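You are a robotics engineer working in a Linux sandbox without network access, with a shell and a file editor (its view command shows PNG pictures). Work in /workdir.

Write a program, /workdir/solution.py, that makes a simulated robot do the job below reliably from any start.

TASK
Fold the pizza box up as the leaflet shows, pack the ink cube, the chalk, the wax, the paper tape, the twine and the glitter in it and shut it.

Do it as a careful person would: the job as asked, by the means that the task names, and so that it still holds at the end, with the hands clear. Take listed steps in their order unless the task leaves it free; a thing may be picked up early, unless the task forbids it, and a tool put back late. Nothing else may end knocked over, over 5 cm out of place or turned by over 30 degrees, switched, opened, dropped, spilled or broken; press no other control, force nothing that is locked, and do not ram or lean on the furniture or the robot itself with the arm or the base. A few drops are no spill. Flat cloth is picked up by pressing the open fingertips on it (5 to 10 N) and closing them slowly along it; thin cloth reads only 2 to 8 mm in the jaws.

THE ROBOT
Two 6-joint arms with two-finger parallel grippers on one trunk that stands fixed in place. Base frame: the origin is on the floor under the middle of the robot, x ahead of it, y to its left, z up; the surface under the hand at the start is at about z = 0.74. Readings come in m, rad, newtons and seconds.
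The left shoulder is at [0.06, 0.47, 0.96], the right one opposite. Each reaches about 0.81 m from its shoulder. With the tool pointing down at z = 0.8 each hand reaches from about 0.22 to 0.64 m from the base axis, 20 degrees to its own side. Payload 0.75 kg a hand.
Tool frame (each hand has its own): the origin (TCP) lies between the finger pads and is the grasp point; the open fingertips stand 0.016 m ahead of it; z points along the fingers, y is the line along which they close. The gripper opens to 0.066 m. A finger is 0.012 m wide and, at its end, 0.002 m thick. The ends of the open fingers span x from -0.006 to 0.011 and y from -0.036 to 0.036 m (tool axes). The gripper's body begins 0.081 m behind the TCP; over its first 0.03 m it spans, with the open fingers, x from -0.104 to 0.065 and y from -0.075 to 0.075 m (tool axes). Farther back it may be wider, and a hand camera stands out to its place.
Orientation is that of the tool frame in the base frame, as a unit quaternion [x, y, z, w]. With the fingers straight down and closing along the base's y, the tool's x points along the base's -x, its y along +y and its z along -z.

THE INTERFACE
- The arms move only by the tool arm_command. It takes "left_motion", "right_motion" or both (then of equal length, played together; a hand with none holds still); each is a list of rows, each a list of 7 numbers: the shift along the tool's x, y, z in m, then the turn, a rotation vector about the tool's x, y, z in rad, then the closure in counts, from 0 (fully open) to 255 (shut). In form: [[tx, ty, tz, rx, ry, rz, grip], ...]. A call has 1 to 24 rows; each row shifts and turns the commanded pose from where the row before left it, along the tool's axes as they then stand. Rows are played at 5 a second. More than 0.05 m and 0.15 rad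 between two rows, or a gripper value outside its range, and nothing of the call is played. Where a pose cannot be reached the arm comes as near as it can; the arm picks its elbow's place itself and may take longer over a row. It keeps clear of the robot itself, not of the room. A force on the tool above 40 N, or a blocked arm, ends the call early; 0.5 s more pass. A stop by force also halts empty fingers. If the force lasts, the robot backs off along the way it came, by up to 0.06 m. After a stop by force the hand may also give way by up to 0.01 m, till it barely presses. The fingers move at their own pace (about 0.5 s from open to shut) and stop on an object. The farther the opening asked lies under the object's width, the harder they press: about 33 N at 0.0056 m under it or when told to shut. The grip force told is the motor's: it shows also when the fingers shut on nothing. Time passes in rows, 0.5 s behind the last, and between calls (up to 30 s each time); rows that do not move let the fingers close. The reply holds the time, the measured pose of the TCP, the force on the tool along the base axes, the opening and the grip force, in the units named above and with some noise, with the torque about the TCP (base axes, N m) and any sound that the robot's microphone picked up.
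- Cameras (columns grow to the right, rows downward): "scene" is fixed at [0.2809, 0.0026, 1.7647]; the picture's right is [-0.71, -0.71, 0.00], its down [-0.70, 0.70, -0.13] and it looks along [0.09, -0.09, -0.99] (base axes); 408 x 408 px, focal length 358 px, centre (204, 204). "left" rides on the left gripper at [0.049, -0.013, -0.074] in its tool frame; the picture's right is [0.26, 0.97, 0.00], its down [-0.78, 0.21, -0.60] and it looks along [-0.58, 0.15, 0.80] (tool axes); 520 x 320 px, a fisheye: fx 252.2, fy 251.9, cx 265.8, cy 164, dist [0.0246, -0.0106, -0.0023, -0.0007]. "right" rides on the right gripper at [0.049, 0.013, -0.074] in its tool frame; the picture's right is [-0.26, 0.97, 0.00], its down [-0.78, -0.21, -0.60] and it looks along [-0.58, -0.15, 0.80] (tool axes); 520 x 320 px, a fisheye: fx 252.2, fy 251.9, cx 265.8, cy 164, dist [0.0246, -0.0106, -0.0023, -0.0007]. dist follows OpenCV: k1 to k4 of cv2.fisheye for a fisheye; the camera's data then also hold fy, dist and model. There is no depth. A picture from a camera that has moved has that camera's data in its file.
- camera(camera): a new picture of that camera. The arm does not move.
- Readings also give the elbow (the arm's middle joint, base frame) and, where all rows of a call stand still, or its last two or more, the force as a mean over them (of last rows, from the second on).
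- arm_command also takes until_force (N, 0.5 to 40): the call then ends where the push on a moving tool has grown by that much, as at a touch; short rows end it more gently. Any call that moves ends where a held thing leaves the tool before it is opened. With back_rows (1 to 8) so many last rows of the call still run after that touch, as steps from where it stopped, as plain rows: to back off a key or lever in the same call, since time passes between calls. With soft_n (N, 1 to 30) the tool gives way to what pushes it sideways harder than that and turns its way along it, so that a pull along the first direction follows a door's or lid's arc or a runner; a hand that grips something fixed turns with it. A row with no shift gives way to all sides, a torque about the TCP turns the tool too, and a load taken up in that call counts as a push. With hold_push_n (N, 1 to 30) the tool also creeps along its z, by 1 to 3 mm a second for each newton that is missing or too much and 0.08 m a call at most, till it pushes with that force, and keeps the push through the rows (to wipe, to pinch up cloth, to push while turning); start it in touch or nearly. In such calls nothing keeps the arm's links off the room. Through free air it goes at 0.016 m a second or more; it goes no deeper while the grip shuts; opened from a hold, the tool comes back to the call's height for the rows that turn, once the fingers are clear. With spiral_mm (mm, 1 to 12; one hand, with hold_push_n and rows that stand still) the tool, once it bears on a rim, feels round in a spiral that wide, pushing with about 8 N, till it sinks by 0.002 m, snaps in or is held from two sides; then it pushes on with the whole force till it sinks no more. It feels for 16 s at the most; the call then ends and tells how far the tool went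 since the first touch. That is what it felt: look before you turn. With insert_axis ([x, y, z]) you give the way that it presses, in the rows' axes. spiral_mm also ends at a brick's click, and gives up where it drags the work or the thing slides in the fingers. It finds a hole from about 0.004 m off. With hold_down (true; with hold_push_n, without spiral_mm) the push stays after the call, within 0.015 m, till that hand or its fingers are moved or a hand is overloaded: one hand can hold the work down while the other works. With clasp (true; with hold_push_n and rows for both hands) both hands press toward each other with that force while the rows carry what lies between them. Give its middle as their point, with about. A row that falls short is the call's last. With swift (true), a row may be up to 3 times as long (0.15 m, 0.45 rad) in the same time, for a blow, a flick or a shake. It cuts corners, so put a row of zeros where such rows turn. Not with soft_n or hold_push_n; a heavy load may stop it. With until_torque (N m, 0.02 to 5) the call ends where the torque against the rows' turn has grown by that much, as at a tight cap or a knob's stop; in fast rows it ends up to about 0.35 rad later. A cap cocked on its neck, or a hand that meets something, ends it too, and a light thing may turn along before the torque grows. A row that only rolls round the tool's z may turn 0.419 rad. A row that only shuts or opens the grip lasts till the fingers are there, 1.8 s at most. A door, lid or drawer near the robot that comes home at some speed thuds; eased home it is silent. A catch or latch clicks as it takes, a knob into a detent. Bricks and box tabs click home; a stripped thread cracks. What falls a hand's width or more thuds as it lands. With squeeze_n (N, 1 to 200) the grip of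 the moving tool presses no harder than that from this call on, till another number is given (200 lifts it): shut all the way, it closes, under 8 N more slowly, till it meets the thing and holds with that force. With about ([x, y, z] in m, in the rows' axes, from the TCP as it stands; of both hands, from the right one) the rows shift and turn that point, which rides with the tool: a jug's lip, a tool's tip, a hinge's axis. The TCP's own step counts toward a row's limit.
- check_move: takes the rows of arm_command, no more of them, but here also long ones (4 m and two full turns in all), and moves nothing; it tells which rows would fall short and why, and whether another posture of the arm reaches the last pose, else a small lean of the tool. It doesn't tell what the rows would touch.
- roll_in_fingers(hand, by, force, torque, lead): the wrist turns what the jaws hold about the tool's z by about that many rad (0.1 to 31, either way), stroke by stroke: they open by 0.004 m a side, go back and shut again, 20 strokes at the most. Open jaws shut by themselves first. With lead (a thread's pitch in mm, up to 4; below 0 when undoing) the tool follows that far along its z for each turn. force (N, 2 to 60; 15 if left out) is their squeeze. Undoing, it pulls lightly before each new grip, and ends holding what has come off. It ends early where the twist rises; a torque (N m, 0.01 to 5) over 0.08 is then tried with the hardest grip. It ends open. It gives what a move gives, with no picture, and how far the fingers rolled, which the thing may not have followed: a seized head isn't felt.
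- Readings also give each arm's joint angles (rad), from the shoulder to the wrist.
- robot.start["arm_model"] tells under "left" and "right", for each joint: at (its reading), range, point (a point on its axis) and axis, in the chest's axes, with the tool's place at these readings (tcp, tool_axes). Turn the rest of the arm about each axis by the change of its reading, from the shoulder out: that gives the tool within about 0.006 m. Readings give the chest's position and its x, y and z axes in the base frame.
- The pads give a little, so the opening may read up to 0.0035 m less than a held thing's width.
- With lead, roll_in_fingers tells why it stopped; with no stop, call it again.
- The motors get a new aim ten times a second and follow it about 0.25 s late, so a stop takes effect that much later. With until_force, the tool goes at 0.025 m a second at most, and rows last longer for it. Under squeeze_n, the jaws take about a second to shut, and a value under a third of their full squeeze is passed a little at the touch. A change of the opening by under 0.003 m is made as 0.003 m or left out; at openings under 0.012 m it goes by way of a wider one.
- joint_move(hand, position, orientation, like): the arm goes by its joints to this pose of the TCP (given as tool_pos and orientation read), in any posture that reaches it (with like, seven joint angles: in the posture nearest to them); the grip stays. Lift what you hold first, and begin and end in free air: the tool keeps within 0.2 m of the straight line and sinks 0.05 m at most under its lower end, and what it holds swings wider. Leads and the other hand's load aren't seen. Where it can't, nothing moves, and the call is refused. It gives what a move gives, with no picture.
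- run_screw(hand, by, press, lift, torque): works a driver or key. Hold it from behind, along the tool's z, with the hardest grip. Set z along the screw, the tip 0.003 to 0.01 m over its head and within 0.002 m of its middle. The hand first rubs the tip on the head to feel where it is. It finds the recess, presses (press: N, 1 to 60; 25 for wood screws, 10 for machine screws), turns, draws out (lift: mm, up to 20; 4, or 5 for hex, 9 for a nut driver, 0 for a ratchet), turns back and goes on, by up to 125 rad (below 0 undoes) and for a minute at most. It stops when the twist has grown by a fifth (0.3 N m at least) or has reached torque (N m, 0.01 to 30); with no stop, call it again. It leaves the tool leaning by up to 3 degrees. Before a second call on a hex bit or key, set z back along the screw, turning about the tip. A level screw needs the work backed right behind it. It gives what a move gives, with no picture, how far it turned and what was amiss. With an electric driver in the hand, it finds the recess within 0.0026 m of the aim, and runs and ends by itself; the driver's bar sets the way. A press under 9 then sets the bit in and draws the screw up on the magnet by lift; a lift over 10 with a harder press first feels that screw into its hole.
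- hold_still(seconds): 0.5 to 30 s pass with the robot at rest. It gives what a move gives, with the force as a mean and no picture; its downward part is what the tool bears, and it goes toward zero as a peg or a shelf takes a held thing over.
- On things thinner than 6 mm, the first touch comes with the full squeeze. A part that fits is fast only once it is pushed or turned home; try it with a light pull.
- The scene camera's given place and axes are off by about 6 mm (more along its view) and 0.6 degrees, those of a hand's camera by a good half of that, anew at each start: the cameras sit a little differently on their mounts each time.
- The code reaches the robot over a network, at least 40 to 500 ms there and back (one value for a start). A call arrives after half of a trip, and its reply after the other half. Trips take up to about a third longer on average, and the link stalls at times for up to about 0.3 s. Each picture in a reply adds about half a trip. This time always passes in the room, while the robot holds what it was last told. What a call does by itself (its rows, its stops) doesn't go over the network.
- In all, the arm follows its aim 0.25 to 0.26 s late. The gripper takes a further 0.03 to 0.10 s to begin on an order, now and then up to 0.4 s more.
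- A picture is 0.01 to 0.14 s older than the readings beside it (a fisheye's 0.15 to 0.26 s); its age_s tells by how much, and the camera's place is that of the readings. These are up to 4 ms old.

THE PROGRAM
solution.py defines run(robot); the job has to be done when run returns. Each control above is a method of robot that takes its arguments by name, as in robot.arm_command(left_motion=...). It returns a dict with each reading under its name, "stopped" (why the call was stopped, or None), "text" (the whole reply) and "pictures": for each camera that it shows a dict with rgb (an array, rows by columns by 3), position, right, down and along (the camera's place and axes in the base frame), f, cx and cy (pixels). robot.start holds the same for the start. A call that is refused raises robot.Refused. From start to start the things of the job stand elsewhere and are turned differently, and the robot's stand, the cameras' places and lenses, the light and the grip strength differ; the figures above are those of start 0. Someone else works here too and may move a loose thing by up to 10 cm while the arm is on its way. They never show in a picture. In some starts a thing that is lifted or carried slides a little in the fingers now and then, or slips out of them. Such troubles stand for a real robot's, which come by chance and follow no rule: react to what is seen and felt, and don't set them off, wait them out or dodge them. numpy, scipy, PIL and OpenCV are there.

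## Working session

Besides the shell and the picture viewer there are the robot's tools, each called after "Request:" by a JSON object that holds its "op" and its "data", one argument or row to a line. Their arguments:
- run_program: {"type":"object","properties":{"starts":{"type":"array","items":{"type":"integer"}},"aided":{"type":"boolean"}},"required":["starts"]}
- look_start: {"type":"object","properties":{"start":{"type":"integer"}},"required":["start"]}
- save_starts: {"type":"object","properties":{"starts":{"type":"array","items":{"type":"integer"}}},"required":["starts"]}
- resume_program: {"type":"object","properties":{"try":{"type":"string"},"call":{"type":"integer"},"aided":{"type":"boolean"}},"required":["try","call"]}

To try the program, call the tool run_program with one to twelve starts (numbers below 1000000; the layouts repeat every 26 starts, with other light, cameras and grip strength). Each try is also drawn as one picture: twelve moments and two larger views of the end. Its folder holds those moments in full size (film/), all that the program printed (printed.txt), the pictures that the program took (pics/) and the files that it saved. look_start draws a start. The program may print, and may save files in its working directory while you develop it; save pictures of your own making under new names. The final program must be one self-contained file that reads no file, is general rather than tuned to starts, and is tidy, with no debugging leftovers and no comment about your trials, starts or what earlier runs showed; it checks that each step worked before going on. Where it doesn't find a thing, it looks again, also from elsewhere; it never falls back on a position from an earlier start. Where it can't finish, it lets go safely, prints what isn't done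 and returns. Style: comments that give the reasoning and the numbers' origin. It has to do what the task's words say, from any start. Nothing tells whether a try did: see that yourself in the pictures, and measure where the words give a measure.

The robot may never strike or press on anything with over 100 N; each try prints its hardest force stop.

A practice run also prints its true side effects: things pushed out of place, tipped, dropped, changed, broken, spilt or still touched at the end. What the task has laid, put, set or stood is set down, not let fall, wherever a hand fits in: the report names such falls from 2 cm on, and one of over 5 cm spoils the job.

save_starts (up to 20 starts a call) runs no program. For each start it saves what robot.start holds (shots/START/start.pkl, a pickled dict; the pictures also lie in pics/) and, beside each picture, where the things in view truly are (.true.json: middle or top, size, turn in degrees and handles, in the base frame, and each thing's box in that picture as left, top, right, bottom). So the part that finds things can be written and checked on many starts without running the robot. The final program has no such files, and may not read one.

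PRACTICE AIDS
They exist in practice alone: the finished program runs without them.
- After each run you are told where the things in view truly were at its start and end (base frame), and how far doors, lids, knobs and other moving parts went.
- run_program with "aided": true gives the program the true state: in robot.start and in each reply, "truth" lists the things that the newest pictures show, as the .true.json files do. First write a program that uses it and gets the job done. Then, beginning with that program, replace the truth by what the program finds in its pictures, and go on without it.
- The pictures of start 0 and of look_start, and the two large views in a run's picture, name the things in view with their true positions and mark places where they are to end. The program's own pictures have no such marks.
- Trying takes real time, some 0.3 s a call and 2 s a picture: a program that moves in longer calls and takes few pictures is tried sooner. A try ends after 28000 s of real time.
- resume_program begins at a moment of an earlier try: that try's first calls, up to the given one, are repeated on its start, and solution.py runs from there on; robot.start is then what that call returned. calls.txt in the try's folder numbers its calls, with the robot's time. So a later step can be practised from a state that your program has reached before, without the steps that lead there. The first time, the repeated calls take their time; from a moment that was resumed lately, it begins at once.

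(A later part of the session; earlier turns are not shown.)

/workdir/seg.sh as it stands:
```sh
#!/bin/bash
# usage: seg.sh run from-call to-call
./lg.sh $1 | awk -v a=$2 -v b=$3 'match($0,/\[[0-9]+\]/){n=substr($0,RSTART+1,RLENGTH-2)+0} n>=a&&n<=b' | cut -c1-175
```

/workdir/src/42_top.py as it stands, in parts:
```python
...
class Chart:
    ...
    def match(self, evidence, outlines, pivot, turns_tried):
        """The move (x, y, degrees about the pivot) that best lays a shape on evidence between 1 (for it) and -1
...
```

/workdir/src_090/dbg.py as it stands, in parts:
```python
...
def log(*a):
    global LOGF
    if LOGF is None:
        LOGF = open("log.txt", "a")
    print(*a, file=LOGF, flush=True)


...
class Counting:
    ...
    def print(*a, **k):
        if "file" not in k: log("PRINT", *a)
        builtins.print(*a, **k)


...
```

```bash
cd /workdir; ./seg.sh 090_start5 36 54;  ./seg.sh 090_start19 376 390; cat src/50_hands.py
```

```text
 [36] catch_edge r [-0 -91 4] lag [-0 1 -0] F [16 -8 -5] o 66 l [1 28 7] lag [0 1 -0] F [-0 -1 32] o 0 | [6.7 -2.6 -1.1]
 [37] lift_edge r [-0 -91 5] lag [-0 0 -0] F [16 -8 -8] o 66 l [1 28 7] lag [1 1 0] F [-1 2 30] o 0 | [6.7 -2.6 -1.1]
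 [38] lift_edge r [-0 -90 6] lag [-0 1 1] F [21 -5 -9] o 66 l [1 29 7] lag [1 2 -0] F [-1 2 30] o 0 | s-=3 [7.7 -3.6 -0.1]
 [39] lift_edge r [-0 -90 7] lag [-0 0 0] F [20 -5 -8] o 66 l [1 29 7] lag [0 2 -0] F [-1 3 29] o 0 | s-=4 [7.7 -3.6 -0.1]
 [40] lift_edge r [-0 -90 8] lag [-0 0 0] F [13 -12 -8] o 66 l [1 29 7] lag [0 2 -0] F [-2 5 28] o 0 | s-=5 [7.7 -3.6 -0.1]
 [41] lift_edge r [-0 -90 9] lag [-0 0 1] F [9 -14 -9] o 66 l [1 29 7] lag [0 2 -0] F [-2 5 30] o 0 | s-=6 [7.7 -3.6 -0.1]
 [42] lift_edge r [-0 -89 10] lag [-0 0 1] F [10 -15 -8] o 66 l [1 30 7] lag [0 2 -0] F [-3 7 29] o 0 | s-=8 [7.7 -3.6 -0.1]
 [43] lift_edge r [0 -89 12] lag [0 1 2] F [17 -6 -9] o 66 l [1 30 7] lag [0 3 -0] F [-3 5 30] o 0 | s-=11 [7.7 -4.6 -1.1]
 [44] lift_edge r [1 -89 13] lag [1 0 1] F [17 -7 -8] o 66 l [1 30 7] lag [0 3 -0] F [-5 8 32] o 0 | s-=12 [7.7 -4.6 -1.1]
 [45] lift_edge r [1 -88 15] lag [1 1 3] F [9 -14 -9] o 66 l [1 30 7] lag [0 3 -0] F [-4 5 28] o 0 | s-=16 [7.7 -4.6 -1.1]
 [46] lift_edge r [1 -88 17] lag [1 0 2] F [16 -8 -8] o 66 l [1 30 7] lag [0 3 -0] F [-4 6 29] o 0 | s-=18 [7.7 -4.6 -1.1]
 [47] lift_edge r [2 -87 19] lag [2 1 3] F [13 -10 -7] o 66 l [1 30 7] lag [1 3 -0] F [-5 9 28] o 0 | s-=22 [7.7 -4.6 -1.1]
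 [48] lift_edge r [-13 -24 26] lag [-13 63 8] F [2 7 -6] o 66 l [1 30 7] lag [1 3 -0] F [-4 7 26] o 0 | s-=6 [7.7 -4.6 -1.1]
 [49] lift_edge r [-13 -23 32] lag [0 1 1] F [1 2 -7] o 66 l [1 30 7] lag [0 3 -0] F [-4 6 27] o 0 | s-=6 [7.7 -4.6 -1.1]
 [50] lift_edge r [-20 -26 33] lag [-7 -2 -17] F [8 11 -21] o 66 | s-=6 [7.7 -4.6 -1.1]
 !! call 51 arm_command stopped: stopped in row 3 (right hand): the force on the tool passed its limit at 40 N (the readings are from after the stop); the commanded pose is no
PRINT fold the right side up: stopped in row 3 (right hand): the force on the tool passed its limit at 40 N (the readings are from after the stop)
[51] WITHDRAW 
 [52] withdraw l [0 29 7] lag [-0 0 0] F [-1 3 2] o 0 | s-=6 [7.7 -4.6 -1.1]
 [53] withdraw l [-5 42 59] lag [2 2 -3] F [4 -11 -7] o 0 | s-=6 [7.7 -4.6 -1.1]
 [54] withdraw l [-6 41 97] lag [2 2 -2] F [2 -2 -6] o 0 | s-=6 [7.7 -4.6 -1.1]
 [376] lift_edge r [162 -77 4] lag [-2 0 0] F [4 -18 -7] o 66 l [159 30 6] lag [-1 1 -1] F [3 8 30] o 0 | w+=95 [-6.9 0.3 -1.2]
 [377] lift_edge r [162 -77 4] lag [-2 0 -0] F [7 -14 -8] o 66 l [159 31 6] lag [-1 1 -1] F [7 5 28] o 0 | w+=95 w-=2 [-6.9 0.3 -1.2]
 [378] lift_edge r [162 -77 5] lag [-2 0 0] F [2 -16 -10] o 66 l [159 31 6] lag [-1 1 -1] F [7 3 27] o 0 | w+=95 w-=3 [-6.9 0.3 -1.2]
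 [379] lift_edge r [162 -76 5] lag [-2 0 0] F [15 -7 -10] o 66 l [159 31 6] lag [-1 1 -1] F [4 8 29] o 0 | w+=95 w-=4 [-6.9 0.3 -1.2]
 [380] lift_edge r [162 -77 6] lag [-2 -0 0] F [2 -18 -10] o 66 l [159 31 6] lag [-1 1 -1] F [4 8 30] o 0 | w+=95 w-=5 [-6.9 0.3 -1.2]
 [381] lift_edge r [162 -76 8] lag [-1 0 1] F [1 -20 -10] o 66 l [159 31 6] lag [-1 1 -1] F [11 4 28] o 0 | w+=95 w-=8 [-6.9 0.3 -1.2]
 [382] lift_edge r [163 -76 8] lag [-1 0 1] F [8 -14 -11] o 66 l [159 31 6] lag [-1 2 -1] F [8 6 30] o 0 | w+=95 w-=8 [-6.9 0.3 -1.2]
 [383] lift_edge r [163 -76 9] lag [-1 0 1] F [-0 -20 -10] o 66 l [159 31 6] lag [-1 2 -1] F [6 8 27] o 0 | w+=95 w-=11 [-6.9 0.3 -1.2]
 [384] lift_edge r [163 -75 11] lag [-1 1 2] F [-3 -24 -9] o 66 l [159 31 6] lag [-1 2 -1] F [6 9 29] o 0 | w+=95 w-=15 [-6.9 0.3 -1.2]
 [385] lift_edge r [163 -75 12] lag [-1 0 1] F [-1 -20 -8] o 66 l [159 32 6] lag [-1 2 -1] F [4 8 28] o 0 | w+=95 w-=16 [-6.9 0.3 -1.2]
 [386] lift_edge r [165 -70 21] lag [1 5 10] F [4 -14 -1] o 66 l [160 32 6] lag [-0 3 -1] F [0 11 28] o 0 | w+=95 w-=35 [-7.9 1.3 -1.2]
 !! call 387 arm_command stopped: stopped in row 2 (left hand): the force on the tool passed its limit at 40 N (the readings are from after the stop) (hand on the other arm); 
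PRINT fold the right wing up: stopped in row 2 (left hand): the force on the tool passed its limit at 40 N (the readings are from after the stop) (hand on the other arm)
[387] WITHDRAW 
 [388] withdraw l [160 33 8] lag [0 0 -0] F [-2 1 2] o 0 | w+=95 w-=37 [-7.9 1.3 -1.2]
 [389] withdraw l [159 47 57] lag [-0 1 -6] F [12 -9 -8] o 0 | w+=95 w-=37 [-7.9 0.3 -1.2]
 [390] withdraw l [160 48 95] lag [1 2 -5] F [-1 -1 -6] o 0 | w+=95 w-=37 [-7.9 0.3 -1.2]


# ---------------------------------------------------------------- moving

def line(start, end, step=0.03):
    """Aims on the straight way from one aim to another, the last included."""
    rotation = turn_of(end.R @ start.R.T)
    count = int(max(np.linalg.norm(end.p - start.p) / step, np.linalg.norm(rotation) / 0.12)) + 1
    return [Aim(start.p + (end.p - start.p) * s, turn(rotation * s) @ start.R,
                start.width + (end.width - start.width) * s, end.push) for s in np.arange(1, count + 1) / count]


def swing(arm, start, end):
    """Aims on the way that turns each joint evenly from one aim to another."""
    (a, b), _ = arm.chain.solve(np.array([start.p, end.p]), np.array([start.R, end.R]))
    count = int(np.abs(b - a).max() / 0.11) + 1
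    places, axes, _, _ = arm.chain.links(np.linspace(a, b, count + 1)[1:])
    return [Aim(p, R, end.width) for p, R in zip(places, axes)]


def raised(aim, height):
    return Aim(aim.p + UP * height, aim.R, aim.width)


def backed(aim, distance):
    return Aim(aim.p - aim.R[:, 2] * distance, aim.R, aim.width)


def staying(push):
    """The aim of a hand that stays where it is and only changes its push."""
    return Aim(None, None, None, push)


def through(aims, step=0.03):
    """Aims on the straight ways from each of these aims to the next."""
    return [aim for start, end in zip(aims, aims[1:]) for aim in line(start, end, step)]


class Hands:
    """Both arms and the robot that moves them."""

    def __init__(self, robot):
        self.robot = robot
        self.arms = {name: Arm(name, robot.start) for name in ("left", "right")}
        self.left, self.right = self.arms["left"], self.arms["right"]
        self.heard = ""

    def other(self, arm):
        return self.right if arm is self.left else self.left

    def take(self, reply):
        for arm in self.arms.values():
            arm.read(reply)
        self.heard += reply.get("heard") or ""
        return reply

    def jump(self, arm, aim):
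        """Go to an aim in free air by the robot's own planner. This also sets the command to a known pose."""
        arm.restart(arm.solve([aim])[0][0] - arm.offset)
        at, axes, _, _ = arm.chain.links(arm.command, np.zeros(3))
        self.take(self.robot.joint_move(hand=arm.name, position=at.tolist(),
                                        orientation=Rotation.from_matrix(axes).as_quat().tolist(),
                                        like=np.insert(arm.command, 2, 0.0).tolist()))
        arm.in_step = True

    def follow(self, paths, rest=0, **options):
        """Play a list of aims for one or both arms together, one a row, then `rest` rows that stand still."""
        commands = {arm: arm.commands(aims) for arm, aims in paths.items()}
        rows = []
        for i in range(max(map(len, commands.values())) + rest):
            due = {arm: c[min(i, len(c) - 1)] for arm, c in commands.items()}
            sizes = [np.linalg.norm(arm.step(q), axis=1) / [0.045, 0.135] for arm, (q, _) in due.items()]
            for left in range(int(np.max(sizes)) + 1, 0, -1):
                rows.append({arm: (arm.row(arm.command + (q - arm.command) / left, width), arm.command) for arm, (q, width) in due.items()})
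        for i in range(0, len(rows), 24):
            motions = {arm.name + "_motion": [row[arm][0] for row in rows[i:i + 24]] for arm in paths}
            reply = self.take(self.robot.arm_command(**motions, **options))
            if reply["stopped"]:
                self.start_anew()
                raise (Slipped if "left the tool" in reply["stopped"] else Failed)(reply["stopped"].split(";")[0])
            short = re.search(r"(\w+ hand) out of reach.*?row (\d+)", reply["text"])
            if short:                                # that row was the last one played
                for arm, (_, command) in rows[i + int(short[2]) - 1].items():
                    arm.set_out(arm.now)
                    arm.command, arm.in_step = command, False
                raise FellShort(f"the {short[1]} fell short")

    def start_anew(self):
        """After a stop the robot has dropped both commands, and goes on from about where the hands are."""
        for arm in self.arms.values():
            arm.restart(arm.q)

    def rub(self, paths, rest=0, **options):
        """Play aims along which card may come between the pads and leave them again. The robot takes that for a slip
        and ends the call, so the calls are kept short."""
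        count = max(map(len, paths.values()))
        for i in range(0, count, 4):
            with suppress(Slipped):
                self.follow({arm: aims[i:i + 4] for arm, aims in paths.items()}, rest * (i + 4 >= count), **options)

    def move(self, arm, *aims, step=0.03, **options):
        """Go straight from aim to aim."""
        self.follow({arm: through([arm.goal, *aims], step)}, **options)

    def wait(self, seconds):
        self.take(self.robot.hold_still(seconds=seconds))

    def picture(self, camera):
        return self.robot.camera(camera=camera)["pictures"][camera]
```

```bash
cd /workdir; cat src/20_arm.py src/25_hull.py
```

```text
# ---------------------------------------------------------------- arms

TIP = np.array([3.5, 0.0, 16.0]) * MM    # middle of the fingertips' edge in the tool frame
OPEN = 0.066
JOINTS = [0, 1, 3, 4, 5, 6]              # the third of the seven readings is a joint that does not exist
# The servo stops short of its aim by its friction and hangs below it by the arm's weight. Both were fitted to steps
# in free air: rad, and rad for each N m of weight, with three masses (kg) at the elbow, the wrist and the gripper.
MASSES = np.array([0.6, 0.8, 1.0])
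FRICTION = np.array([2.4, 2.5, 4.0, 3.4, 4.0, 3.3]) * 1e-3
FRICTION_BY_WEIGHT = np.array([0.0, 1.2, 0.8, 0.0, 0.0, 0.0]) * 1e-3
SAG_BY_WEIGHT = np.array([0.0, 2.1, 1.65, 0.0, 0.0, 0.0]) * 1e-3
STIFFNESS = np.array([74.0, 265.0, 285.0, 51.0, 130.0, 15.0])   # N m/rad, from pushes on the table
LAG = 0.067                              # m; from about 0.075 m behind its command an arm counts as blocked

# Where the middle of the fingertips is to be, the tool's axes, the opening, and the force (N) to push with there.
Aim = namedtuple("Aim", "p R width push", defaults=[None])


class Chain:
    """Kinematics of one arm, from the model that the robot gives: a turret, two links and a ball wrist."""

    def __init__(self, model, chest, chest_axes):
        frame = np.array(chest_axes).T
        self.low, self.high = np.array(model["range"])[JOINTS].T
        self.points = np.array(model["point"])[JOINTS] @ frame.T + chest
        self.axes = np.array([frame @ unit(a) for a in np.array(model["axis"])[JOINTS]])
        self.tcp = frame @ model["tcp"] + chest
        self.tool = frame @ Rotation.from_matrix(np.array(model["tool_axes"]).T).as_matrix()
        self.tcp, self.tool, self.points, self.axes = self.links(-np.array(model["at"])[JOINTS], np.zeros(3))
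        self.shoulder, elbow, wrist = self.points[[1, 2, 4]]
        self.wrist_in_tool = self.tool.T @ (wrist - self.tcp) - TIP
        self.down = -np.sign(self.axes[0, 2]) * self.axes[0]
        self.ahead = np.cross(self.down, self.axes[1])
        # The two links as complex numbers in the arm's plane: real part outward, imaginary part downward.
        plane = self.ahead + 1j * self.down
        self.upper, self.fore = (elbow - self.shoulder) @ plane, (wrist - elbow) @ plane
        self.span = abs(self.upper) + abs(self.fore) - 0.008       # the robot will not stretch the arm fully

    def links(self, q, point=TIP):
        """For joint angles (..., 6): a point of the tool, the tool's axes, and each joint's point and axis."""
        R, t, points, axes = np.broadcast_to(np.eye(3), q.shape[:-1] + (3, 3)), 0.0, [], []
        for i in range(6):
            points.append(R @ self.points[i] + t)
            axes.append(R @ self.axes[i])
            R = R @ turns(self.axes[i], q[..., i])
            t = points[i] - R @ self.points[i]
        tool = R @ self.tool
        return R @ self.tcp + t + tool @ point, tool, np.stack(points, -2), np.stack(axes, -2)

    def jacobian(self, q, point=TIP):
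        p, _, points, axes = self.links(q, point)
        return np.cross(axes, p - points).T

    def give(self, q, push):
        """How far the soft joints yield when the fingertips push with a force, or with as much of it as they may."""
        if push is None:
            return np.zeros(6)
        J = self.jacobian(q)
        most = LAG / np.maximum(0.6, np.linalg.norm(J, axis=0))
        return np.clip(J.T @ push / STIFFNESS, -most, most)

    def lag(self, p, push):
        """How far the turret, by far the softest joint, would let the fingertips at p fall behind under a push."""
        lever = p - self.shoulder
        return np.abs(np.cross(lever, push)[..., 2]) / STIFFNESS[0] * np.maximum(0.6, np.linalg.norm(lever[..., :2], axis=-1))

    def weight(self, q):
        """The torque of the arm's own weight on each joint."""
        p, R, points, axes = self.links(q)
        masses = np.array([points[2], points[4], p - 0.14 * R[:, 2]])
        carried = np.arange(6) < np.array([[2], [4], [6]])
        return -9.8 * MASSES @ (np.cross(axes, masses[:, None] - points)[..., 2] * carried)

    def solve(self, p, R):
        """Joint angles, elbow up and wrist bent down, for poses of the fingertips; and the room (m; 1 rad counts as
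        0.1 m) that is left to the arm's reach, its joint limits and the straight wrist."""
        wrist = p + R @ self.wrist_in_tool - self.shoulder
        ahead, aside = wrist @ self.ahead, wrist @ np.cross(self.axes[0], self.ahead)
        target = np.hypot(ahead, aside) + 1j * (wrist @ self.down)
        a, b = abs(self.upper), abs(self.fore)
        bend = np.arccos(np.clip((abs(target) ** 2 - a * a - b * b) / (2 * a * b), -1, 1))
        q1, q3 = np.arctan2(aside, ahead), bend - np.angle(self.fore / self.upper)
        q2 = np.angle(target / (self.upper + self.fore * np.exp(1j * q3)))
        arm = turns(self.axes[0], q1) @ turns(self.axes[1], q2 + q3)
        basis = np.array([np.cross(self.axes[4], self.axes[3]), self.axes[4], self.axes[3]])
        M = basis @ np.swapaxes(arm, -1, -2) @ R @ self.tool.T @ basis.T
        q = np.stack([q1, q2, q3, np.arctan2(M[..., 1, 2], M[..., 0, 2]), np.arccos(np.clip(M[..., 2, 2], -1, 1)),
                      np.arctan2(M[..., 2, 1], -M[..., 2, 0]) * np.sign(self.axes[5] @ self.axes[3])], -1)
        limits = np.minimum(np.minimum(q - self.low, self.high - q).min(-1) - 0.12, q[..., 4] - 0.2)
        return q, np.minimum(self.span - abs(target), 0.1 * limits)


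class Arm:
    """One arm. Poses are those of the fingertips, as they truly lie."""

    def __init__(self, name, start):
        self.name = name
        self.side, self.mark = (1, "+") if name == "left" else (-1, "-")
        self.chain = Chain(start["arm_model"][name], start["chest position"], start["chest axes"])
        self.offset = np.zeros(6)              # true joint angles minus their readings
        self.width = OPEN
        self.read(start)
        self.restart(self.q)

    def restart(self, q):
        self.wanted = q.copy()                 # the readings that the last aim asks for
        self.way = np.zeros(6)                 # which way each joint last moved
        self.command = self.drive(None)        # joint angles of the pose that the robot was last told
        self.in_step = False                   # whether those are known exactly

    def set_out(self, aim):
        """Take the next aim as a step from this one, so that the friction is made up for in that direction."""
        self.wanted, self.way = self.solve([aim])[0][0] - self.offset, np.zeros(6)

    def drive(self, push):
        """The command that holds the wanted angles against weight and friction and pushes with a force."""
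        weight = self.chain.weight(self.wanted)
        command = self.wanted - SAG_BY_WEIGHT * weight + self.way * (FRICTION + FRICTION_BY_WEIGHT * np.abs(weight))
        return command + self.chain.give(self.wanted, push)

    def read(self, reply):
        q = np.array(reply[self.name + "_joint angles"])[JOINTS]
        # The joint readings are rounded to 1 mrad; the position reading is finer.
        at, J = self.chain.links(q, np.zeros(3))[0], self.chain.jacobian(q, np.zeros(3))
        self.q = q + J.T @ np.linalg.solve(J @ J.T + 0.02 * np.eye(3), reply[self.name + "_tool_pos"] - at)
        self.opening = reply[self.name + "_opening"]
        self.force = np.array(reply[self.name + "_wrist_force"])

    @property
    def now(self):
        return Aim(*self.chain.links(self.q + self.offset)[:2], self.opening)

    @property
    def goal(self):
        return Aim(*self.chain.links(self.wanted + self.offset)[:2], self.width)

    def solve(self, aims):
        """Joint angles for a list of aims and the least room that they leave."""
        q, room = self.chain.solve(np.array([a.p for a in aims]), np.array([a.R for a in aims]))
        flips = len(q) > 1 and np.abs(np.diff(q, axis=0)).max() > 3.0       # a joint would pass its stop
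        return q, -1.0 if flips else room.min()

    def commands(self, aims):
        """Joint commands and openings that make the soft joints follow the aims and push as they ask. The fingers
        obey about one row sooner than the arm, so they are told one row later."""
        if aims[0].p is None:                  # stay, and only change the push
            return [(self.drive(aim.push), self.width) for aim in aims]
        postures, room = self.solve(aims)
        if room < -0.007:
            raise Failed(f"the {self.name} hand cannot reach {np.round(aims[-1].p, 3)}")
        there, out = self.wanted, []
        for q, aim in zip(postures, aims):
            self.wanted = q - self.offset
            moves = np.abs(self.wanted - there) > 0.001
            self.way = np.where(moves, np.sign(self.wanted - there), self.way)
            there = np.where(moves, self.wanted, there)
            out.append((self.drive(aim.push), self.width))
            self.width = aim.width
        return out if out[-1][1] == self.width else out + [(out[-1][0], self.width)]

    def step(self, command):
        """The shift and turn, in the tool's axes, from the last command to this one."""
        p, R, _, _ = self.chain.links(np.array([self.command, command]), np.zeros(3))
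        return R[0].T @ (p[1] - p[0]), turn_of(R[0].T @ R[1])

    def row(self, command, width):
        shift, rotation = self.step(command)
        self.command = command
        return [*map(float, shift), *map(float, rotation), int(round(255 * np.clip(1 - width / OPEN, 0, 1)))]


# ---------------------------------------------------------------- room

# The gripper's outline (mm; h is the height behind the fingertips), felt out with check_move at the base plate.
FINGER_H = np.array([0.0, 16, 36, 56, 66, 90]) * MM
FINGER_THICK = np.array([2.0, 8.5, 16.5, 24, 25.5, 28.5]) * MM
FINGER_FRONT = np.array([5.2, 8.5, 11.5, 17.5, 24.5, 28.5]) * MM
FINGER_BACK = np.array([5.2, 10.5, 18, 25.5, 29, 30]) * MM
# Rail, motor and wrist, hand camera, and the block on the tool's back: lowest and highest corner (x, y, h).
BODY = np.array([[(-32, -75, 92), (32, 75, 130)], [(-36, -36, 100), (36, 36, 250)],
                 [(25, -28, 88), (62, 28, 135)], [(-119, -26, 110), (-30, 26, 175)]]) * MM
BODY_POINTS = np.vstack([block(low, high, 0.035) for low, high in BODY])
FOREARM = 0.04
# The base plate overhangs the table; the robot refuses to come nearer to it than this.
PLATE_X, PLATE_Z = 0.176, 0.837
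PLATE_EDGE = np.array([(PLATE_X, y, PLATE_Z) for y in np.arange(-0.5, 0.5, 0.008)])
FLIP = np.array([1, 1, -1])


@lru_cache(maxsize=200)
def finger_points(width, height=FINGER_H[-1], count=10):
    """Points on the fingers' edges up to this height behind their tips (tool axes, from the middle of the tips)."""
    h = np.linspace(0, height, count)
    xs = (np.interp(h, FINGER_H, FINGER_FRONT), -np.interp(h, FINGER_H, FINGER_BACK))
    ys = (width / 2 + 0 * h, width / 2 + np.interp(h, FINGER_H, FINGER_THICK))
    return np.vstack([np.c_[x, side * y, -h] for x, y, side in product(xs, ys, (1, -1))])


def hand_points(aim):
    return aim.p + np.vstack([finger_points(aim.width), BODY_POINTS * FLIP]) @ aim.R.T


def arm_points(arm, aims):
    """Points on the hand and the forearm at these aims."""
    joints = arm.chain.links(arm.solve(aims)[0])[2]
    ring = np.vstack([np.eye(3), -np.eye(3)]) * FOREARM
    forearm = [j[4] + (j[2] - j[4]) * s + ring for j in joints for s in np.linspace(0, 0.6, 6)]
    return np.vstack([hand_points(aim) for aim in aims] + forearm)


def hand_gap(aim, points):
    """About how far the nearest of the points stays from the hand; below 0 inside it."""
    local = (points - aim.p) @ aim.R * FLIP
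    x, y, h = local.T
    local = local[(np.abs(x + 0.03) < 0.125) & (np.abs(y) < 0.11) & (np.abs(h - 0.125) < 0.16)].T
    if not local.size:
        return 0.035
    x, y, h = local[0], np.abs(local[1]) - aim.width / 2, local[2]
    finger = np.max([x - np.interp(h, FINGER_H, FINGER_FRONT), -x - np.interp(h, FINGER_H, FINGER_BACK),
                     -y, y - np.interp(h, FINGER_H, FINGER_THICK), -h, h - FINGER_H[-1]], 0)
    body = np.maximum(BODY[:, 0, :, None] - local, local - BODY[:, 1, :, None]).max(1)
    return min(finger.min(), body.min(), 0.035)


NO_ROOM = 3.0


def tight(share):
    """The cost of having only this share of the room that is wanted."""
    return np.maximum(0.0, 1 - share) ** 2 + 2 * (share < 0)


def overtaxed(lag):
    return tight((1.6 * LAG - lag) / (0.7 * LAG))


def crowding(arm, aims, obstacles, limit=np.inf):
    """How tight it gets for an arm along the aims: 0 with all the room it wants, NO_ROOM or more where it would touch
    or not reach. The reckoning ends early once the limit is passed."""
    postures, room = arm.solve(aims)
    if room < 0:
        return np.inf
    own = np.array([hand_points(aim) for aim in aims])
    cost = tight(room / 0.015) + tight((own[:, -len(BODY_POINTS):, 2].min() - TABLE_Z) / 0.02)
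    cost += overtaxed(max((arm.chain.lag(aim.p, aim.push) for aim in aims if aim.push is not None), default=0))
    for obstacle in obstacles:
        if cost < limit:
            cost += obstacle.cost(aims, own)
    if cost < limit:
        joints = arm.chain.links(postures)[2]
        cost += sum(obstacle.forearm_cost(joints[:, 4], joints[:, 2]) for obstacle in obstacles)
    if cost < limit and (own[..., ::2] - [PLATE_X, PLATE_Z]).max(-1).min() < 0.07:
        # The robot keeps its commands clear of itself: off the true pose by the joints' offsets and by any push.
        told = postures - arm.offset + [arm.chain.give(q, aim.push) for q, aim in zip(postures, aims)]
        told = np.vstack([np.linspace(a, b, int(np.abs(b - a).max() / 0.15) + 1, endpoint=False) for a, b in zip(told, told[1:])] + [told[-1]])
        told = [Aim(p, R, max(aim.width for aim in aims)) for p, R in zip(*arm.chain.links(told)[:2])]
        cost += tight(min(min(hand_gap(aim, PLATE_EDGE), np.max(hand_points(aim)[:, ::2] - [PLATE_X, PLATE_Z], 1).min())
                          for aim in told) / 0.008)
    return cost


class Obstacle:
    """Points that a hand and its forearm are to stay clear of: by `wanted` if they can, and by `least` at any rate."""

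    def __init__(self, points, wanted, least=0.0):
        self.points, self.wanted, self.least = points, wanted, least
        self.low, self.high = points.min(0, initial=np.inf) - wanted, points.max(0, initial=-np.inf) + wanted
        self.tall = points[points[:, 2] > TABLE_Z + 0.06][::3]

    def price(self, gap):
        return tight((gap - self.least) / (self.wanted - self.least))

    def cost(self, aims, own):
        """For a hand at these aims, where it has the points `own`."""
        near = ((own.max(1) > self.low) & (own.min(1) < self.high)).all(1)
        return self.price(min((hand_gap(aim, self.points) for aim, look in zip(aims, near) if look), default=np.inf))

    def forearm_cost(self, wrists, elbows):
        to, bone = self.tall[:, None] - wrists, elbows - wrists
        along = np.clip((to * bone).sum(-1) / (bone * bone).sum(-1), 0, 1)
        return self.price(np.linalg.norm(to - along[..., None] * bone, axis=-1).min(initial=np.inf) - FOREARM)


def arm_obstacle(arm, aims):
    return Obstacle(arm_points(arm, aims), 0.028, 0.005)


def roomiest(arm, options, obstacles, limit=NO_ROOM):
    """The total cost and the aims of the best of some pairs (price, aims); no aims if none stays under the limit."""
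    return (cheapest(options, lambda aims, left: crowding(arm, aims, obstacles, left), 1, limit) + [(np.inf, None)])[0]


def cheapest(options, cost, count=1, limit=NO_ROOM):
    """The best few (total, option) of pairs (price, option), where cost(option, limit) >= 0 adds to the price."""
    best = []
    for price, option in sorted(options, key=lambda pair: pair[0]):
        if price >= limit:
            break
        total = price + cost(option, limit - price)
        if total < limit:
            best = sorted(best + [(total, option)], key=lambda pair: pair[0])[:count]
            limit = best[-1][0] if len(best) == count else limit
    return best
```

```bash
cd /workdir; grep -n "lifted" src/dbg.py; cat > lifts.py <<'EOF'
import sys,re,glob
for p in sys.argv[1:]:
  for f in sorted(glob.glob(f'runs/{p}/log.txt')):
    name=None; seq=[]
    for l in open(f):
        m=re.match(r"\[(\d+)\] plan (\S+)( ear.)? (\S+) \S+ st=(\S+) sw=(\S+) flip=(\S+)",l)
        if m: name=m.group(2); plan=m.groups()[3:]; seq=[]
        m=re.match(r" +\[(\d+)\] lift_edge (.) \[ *(\S+) +(\S+) +(\S+) *\] lag",l)
        if m:
            key={'side+':'s\\+','side-':'s-','wing+':'w\\+','wing-':'w-','flap':'flap','front':'top'}[name]
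            a=re.search(r" "+key+r"=(-?\d+)",l.split('|')[1]); seq.append(a.group(1) if a else '0'); n=m.group(1)
        if ' lifted ' in l or ('WITHDRAW' in l and seq):
            print(f.split('/')[1][4:],n,name,*plan,'|',' '.join(seq),'|',l.split(']',1)[1].strip()[:22]); seq=[]
EOF
python3 lifts.py '090_*'
```

```text
146:    _wrap(Folder, "lift_edge", lambda W, out, dt, s: log(_n(W), "lifted", round(out[0]), "LOST" * int(out[1]), tstr(W)))
start1 52 side+ left 0 0 1 | 0 0 2 2 4 4 7 8 9 12 14 16 20 25 10 10 | lifted 26  s+=10
start1 98 side- right 0 0 1 | 0 0 0 2 4 6 10 11 14 16 19 26 9 9 | lifted 25  s+=85 fe+=-
start1 224 front right -15 -15 -1 | 0 0 0 0 2 5 8 11 14 14 29 24 24 | lifted 28  top=24 s+=8
start1 314 wing+ left 164 0 1 | 0 0 0 0 2 3 9 9 10 12 17 18 22 4 4 | lifted 22  s+=90 be+=8
start1 363 wing- right 184 30 -1 | 0 0 0 2 3 4 5 6 7 8 13 15 18 20 22 26 26 26 26 | lifted 21 LOST be+=85 
start1 406 flap left 0 -30 -1 | 3 3 3 4 4 6 10 14 14 19 23 5 5 | lifted 24  flap=5 be+=
start12 51 side- right 0 0 1 | 0 0 0 4 5 6 8 10 11 12 14 15 24 21 21 | lifted 24  s-=21
start12 96 side+ left -25 0 1 | 0 0 0 3 5 7 9 12 12 15 21 27 10 10 | lifted 27  s+=10 s-=86
start12 222 front right -15 0 1 | 0 0 0 3 6 8 11 13 15 17 27 12 12 | lifted 28  top=12 be+=
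start12 319 wing- right 164 0 1 | 0 2 3 4 6 7 8 14 15 16 20 36 34 34 34 | lifted 20 LOST be+=86 
start12 362 wing+ left 164 0 1 | 0 2 4 5 7 9 11 16 18 20 34 38 38 38 | lifted 19 LOST s+=90 b
start12 392 flap left 50 -30 1 | 6 10 12 12 14 14 18 20 23 8 8 | lifted 23  flap=8 s+=9
start19 52 side+ left 0 0 1 | 0 3 4 4 6 9 9 12 14 16 16 17 19 24 24 24 24 | lifted 20 LOST s+=24
start19 99 side- right 0 0 1 | 0 0 3 4 5 7 9 11 13 15 18 22 26 9 9 | lifted 26  s+=86 fe+=-
start19 244 front left 0 30 1 | 0 0 0 0 2 4 8 13 15 16 2 2 | lifted 26  top=2 fe+=8
start19 354 wing+ left 184 -30 1 | 0 2 2 3 5 6 6 9 11 13 15 18 20 26 26 26 26 | lifted 21 LOST be+=86 
start19 386 wing- right 164 0 1 | 0 0 2 3 4 5 8 8 11 15 16 35 | WITHDRAW
start19 455 flap right -25 30 1 | 2 3 6 8 9 10 12 13 16 18 21 24 5 5 | lifted 23  flap=5 s+=8
start23 53 side- right 25 0 -1 | 0 0 2 2 3 5 7 9 11 13 17 20 22 8 8 | lifted 22  s-=8
start23 102 side+ left 0 0 1 | 0 0 0 2 2 4 7 9 10 11 14 15 17 65 31 31 31 | lifted 17 LOST s+=31 s
start23 226 front left 0 0 1 | 0 0 3 5 7 9 11 13 14 14 0 0 | lifted 25  s+=86 fe+=8
start23 267 front left 15 0 -1 | 15 20 24 29 36 45 48 23 23 | lifted 30  top=23 inne
start23 369 wing- right 184 0 1 | 0 0 0 2 3 4 5 7 11 12 16 28 35 35 35 | lifted 16 LOST be+=85 
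start23 417 wing+ left 184 -30 1 | 0 0 2 3 4 5 6 7 8 10 12 13 17 21 22 28 28 28 28 | lifted 21 LOST s+=90 b
start23 459 flap right -25 30 1 | 2 2 2 3 4 6 9 11 13 15 16 20 25 6 6 | lifted 25  flap=6 s+=9
start3 51 side- right 0 0 1 | 0 0 0 0 2 4 6 9 10 11 13 17 22 7 7 | lifted 23  s-=7
start3 113 side+ left 0 0 1 | 2 2 3 4 6 8 11 12 12 14 16 40 42 42 42 | lifted 15 LOST s+=42 s
start3 235 front left 15 0 1 | 0 0 0 2 4 6 9 11 13 16 23 36 13 13 | lifted 29  top=13 s+=8
start3 335 wing- right 164 0 1 | 0 0 2 2 3 5 9 9 13 14 17 18 20 68 37 37 37 | lifted 20 LOST s+=90 b
start3 374 wing+ left 164 -30 1 | 0 0 3 3 4 5 6 7 12 13 14 16 18 19 21 28 28 28 28 | lifted 21 LOST s+=90 b
start3 415 flap right -25 30 1 | 0 3 4 5 8 9 12 13 14 18 21 24 6 6 | lifted 23  flap=6 s+=9
start5 50 side- right 0 0 -1 | 0 3 4 5 6 8 11 12 16 18 22 6 6 6 | WITHDRAW
start5 91 side- right 0 15 -1 | 6 7 9 12 13 16 18 20 22 24 26 31 12 12 | lifted 25  s-=12
start5 136 side+ left 0 0 1 | 0 0 2 4 6 7 9 11 14 15 26 24 24 | lifted 25  s+=24 s-=86
start5 258 front right 0 -15 1 | 0 0 2 4 6 9 11 13 15 15 2 2 | lifted 25  top=2 s+=86
start5 346 wing- right 184 0 1 | 0 0 2 3 6 7 9 13 14 15 19 55 34 34 34 | lifted 19 LOST be+=86 
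start5 383 wing+ left 184 -15 -1 | 0 0 0 2 4 5 7 10 14 16 17 34 29 29 29 | lifted 16 LOST s+=90 b
start5 428 flap right 0 30 1 | 0 2 3 7 8 8 9 13 13 14 17 18 21 23 6 6 | lifted 24  flap=6 s+=9
start7 48 side- right 0 0 -1 | 0 2 3 5 6 8 11 13 17 21 24 8 8 | lifted 24  s-=8
start7 94 side+ left -25 0 1 | 0 0 5 5 6 8 9 12 13 14 15 16 68 32 32 32 | lifted 17 LOST s+=32 s
start7 225 front right -15 0 1 | 0 0 0 0 2 5 9 15 34 47 22 22 | lifted 30  top=22 inne
start7 315 wing- right 184 0 1 | 0 3 4 5 9 16 16 17 19 19 20 22 5 5 | lifted 22  be+=86 s-=8
start7 352 wing+ left 184 -15 -1 | 0 0 2 3 5 7 8 9 10 11 13 17 24 10 22 | lifted 27  s+=89 be+=8
start7 383 flap right -50 30 -1 | 2 3 8 9 9 11 14 14 16 19 24 5 5 | lifted 24  flap=5 s+=8
start9 50 side+ left 0 0 1 | 0 0 2 5 5 7 9 12 13 16 20 21 25 8 8 | lifted 25  s+=8
start9 96 side- right 0 0 1 | 0 0 3 5 6 8 12 13 14 18 21 25 9 9 | lifted 24  s+=84 fe+=-
start9 219 front left 0 0 1 | 0 0 0 3 5 9 12 14 17 19 6 6 | lifted 25  top=6 s+=84
```

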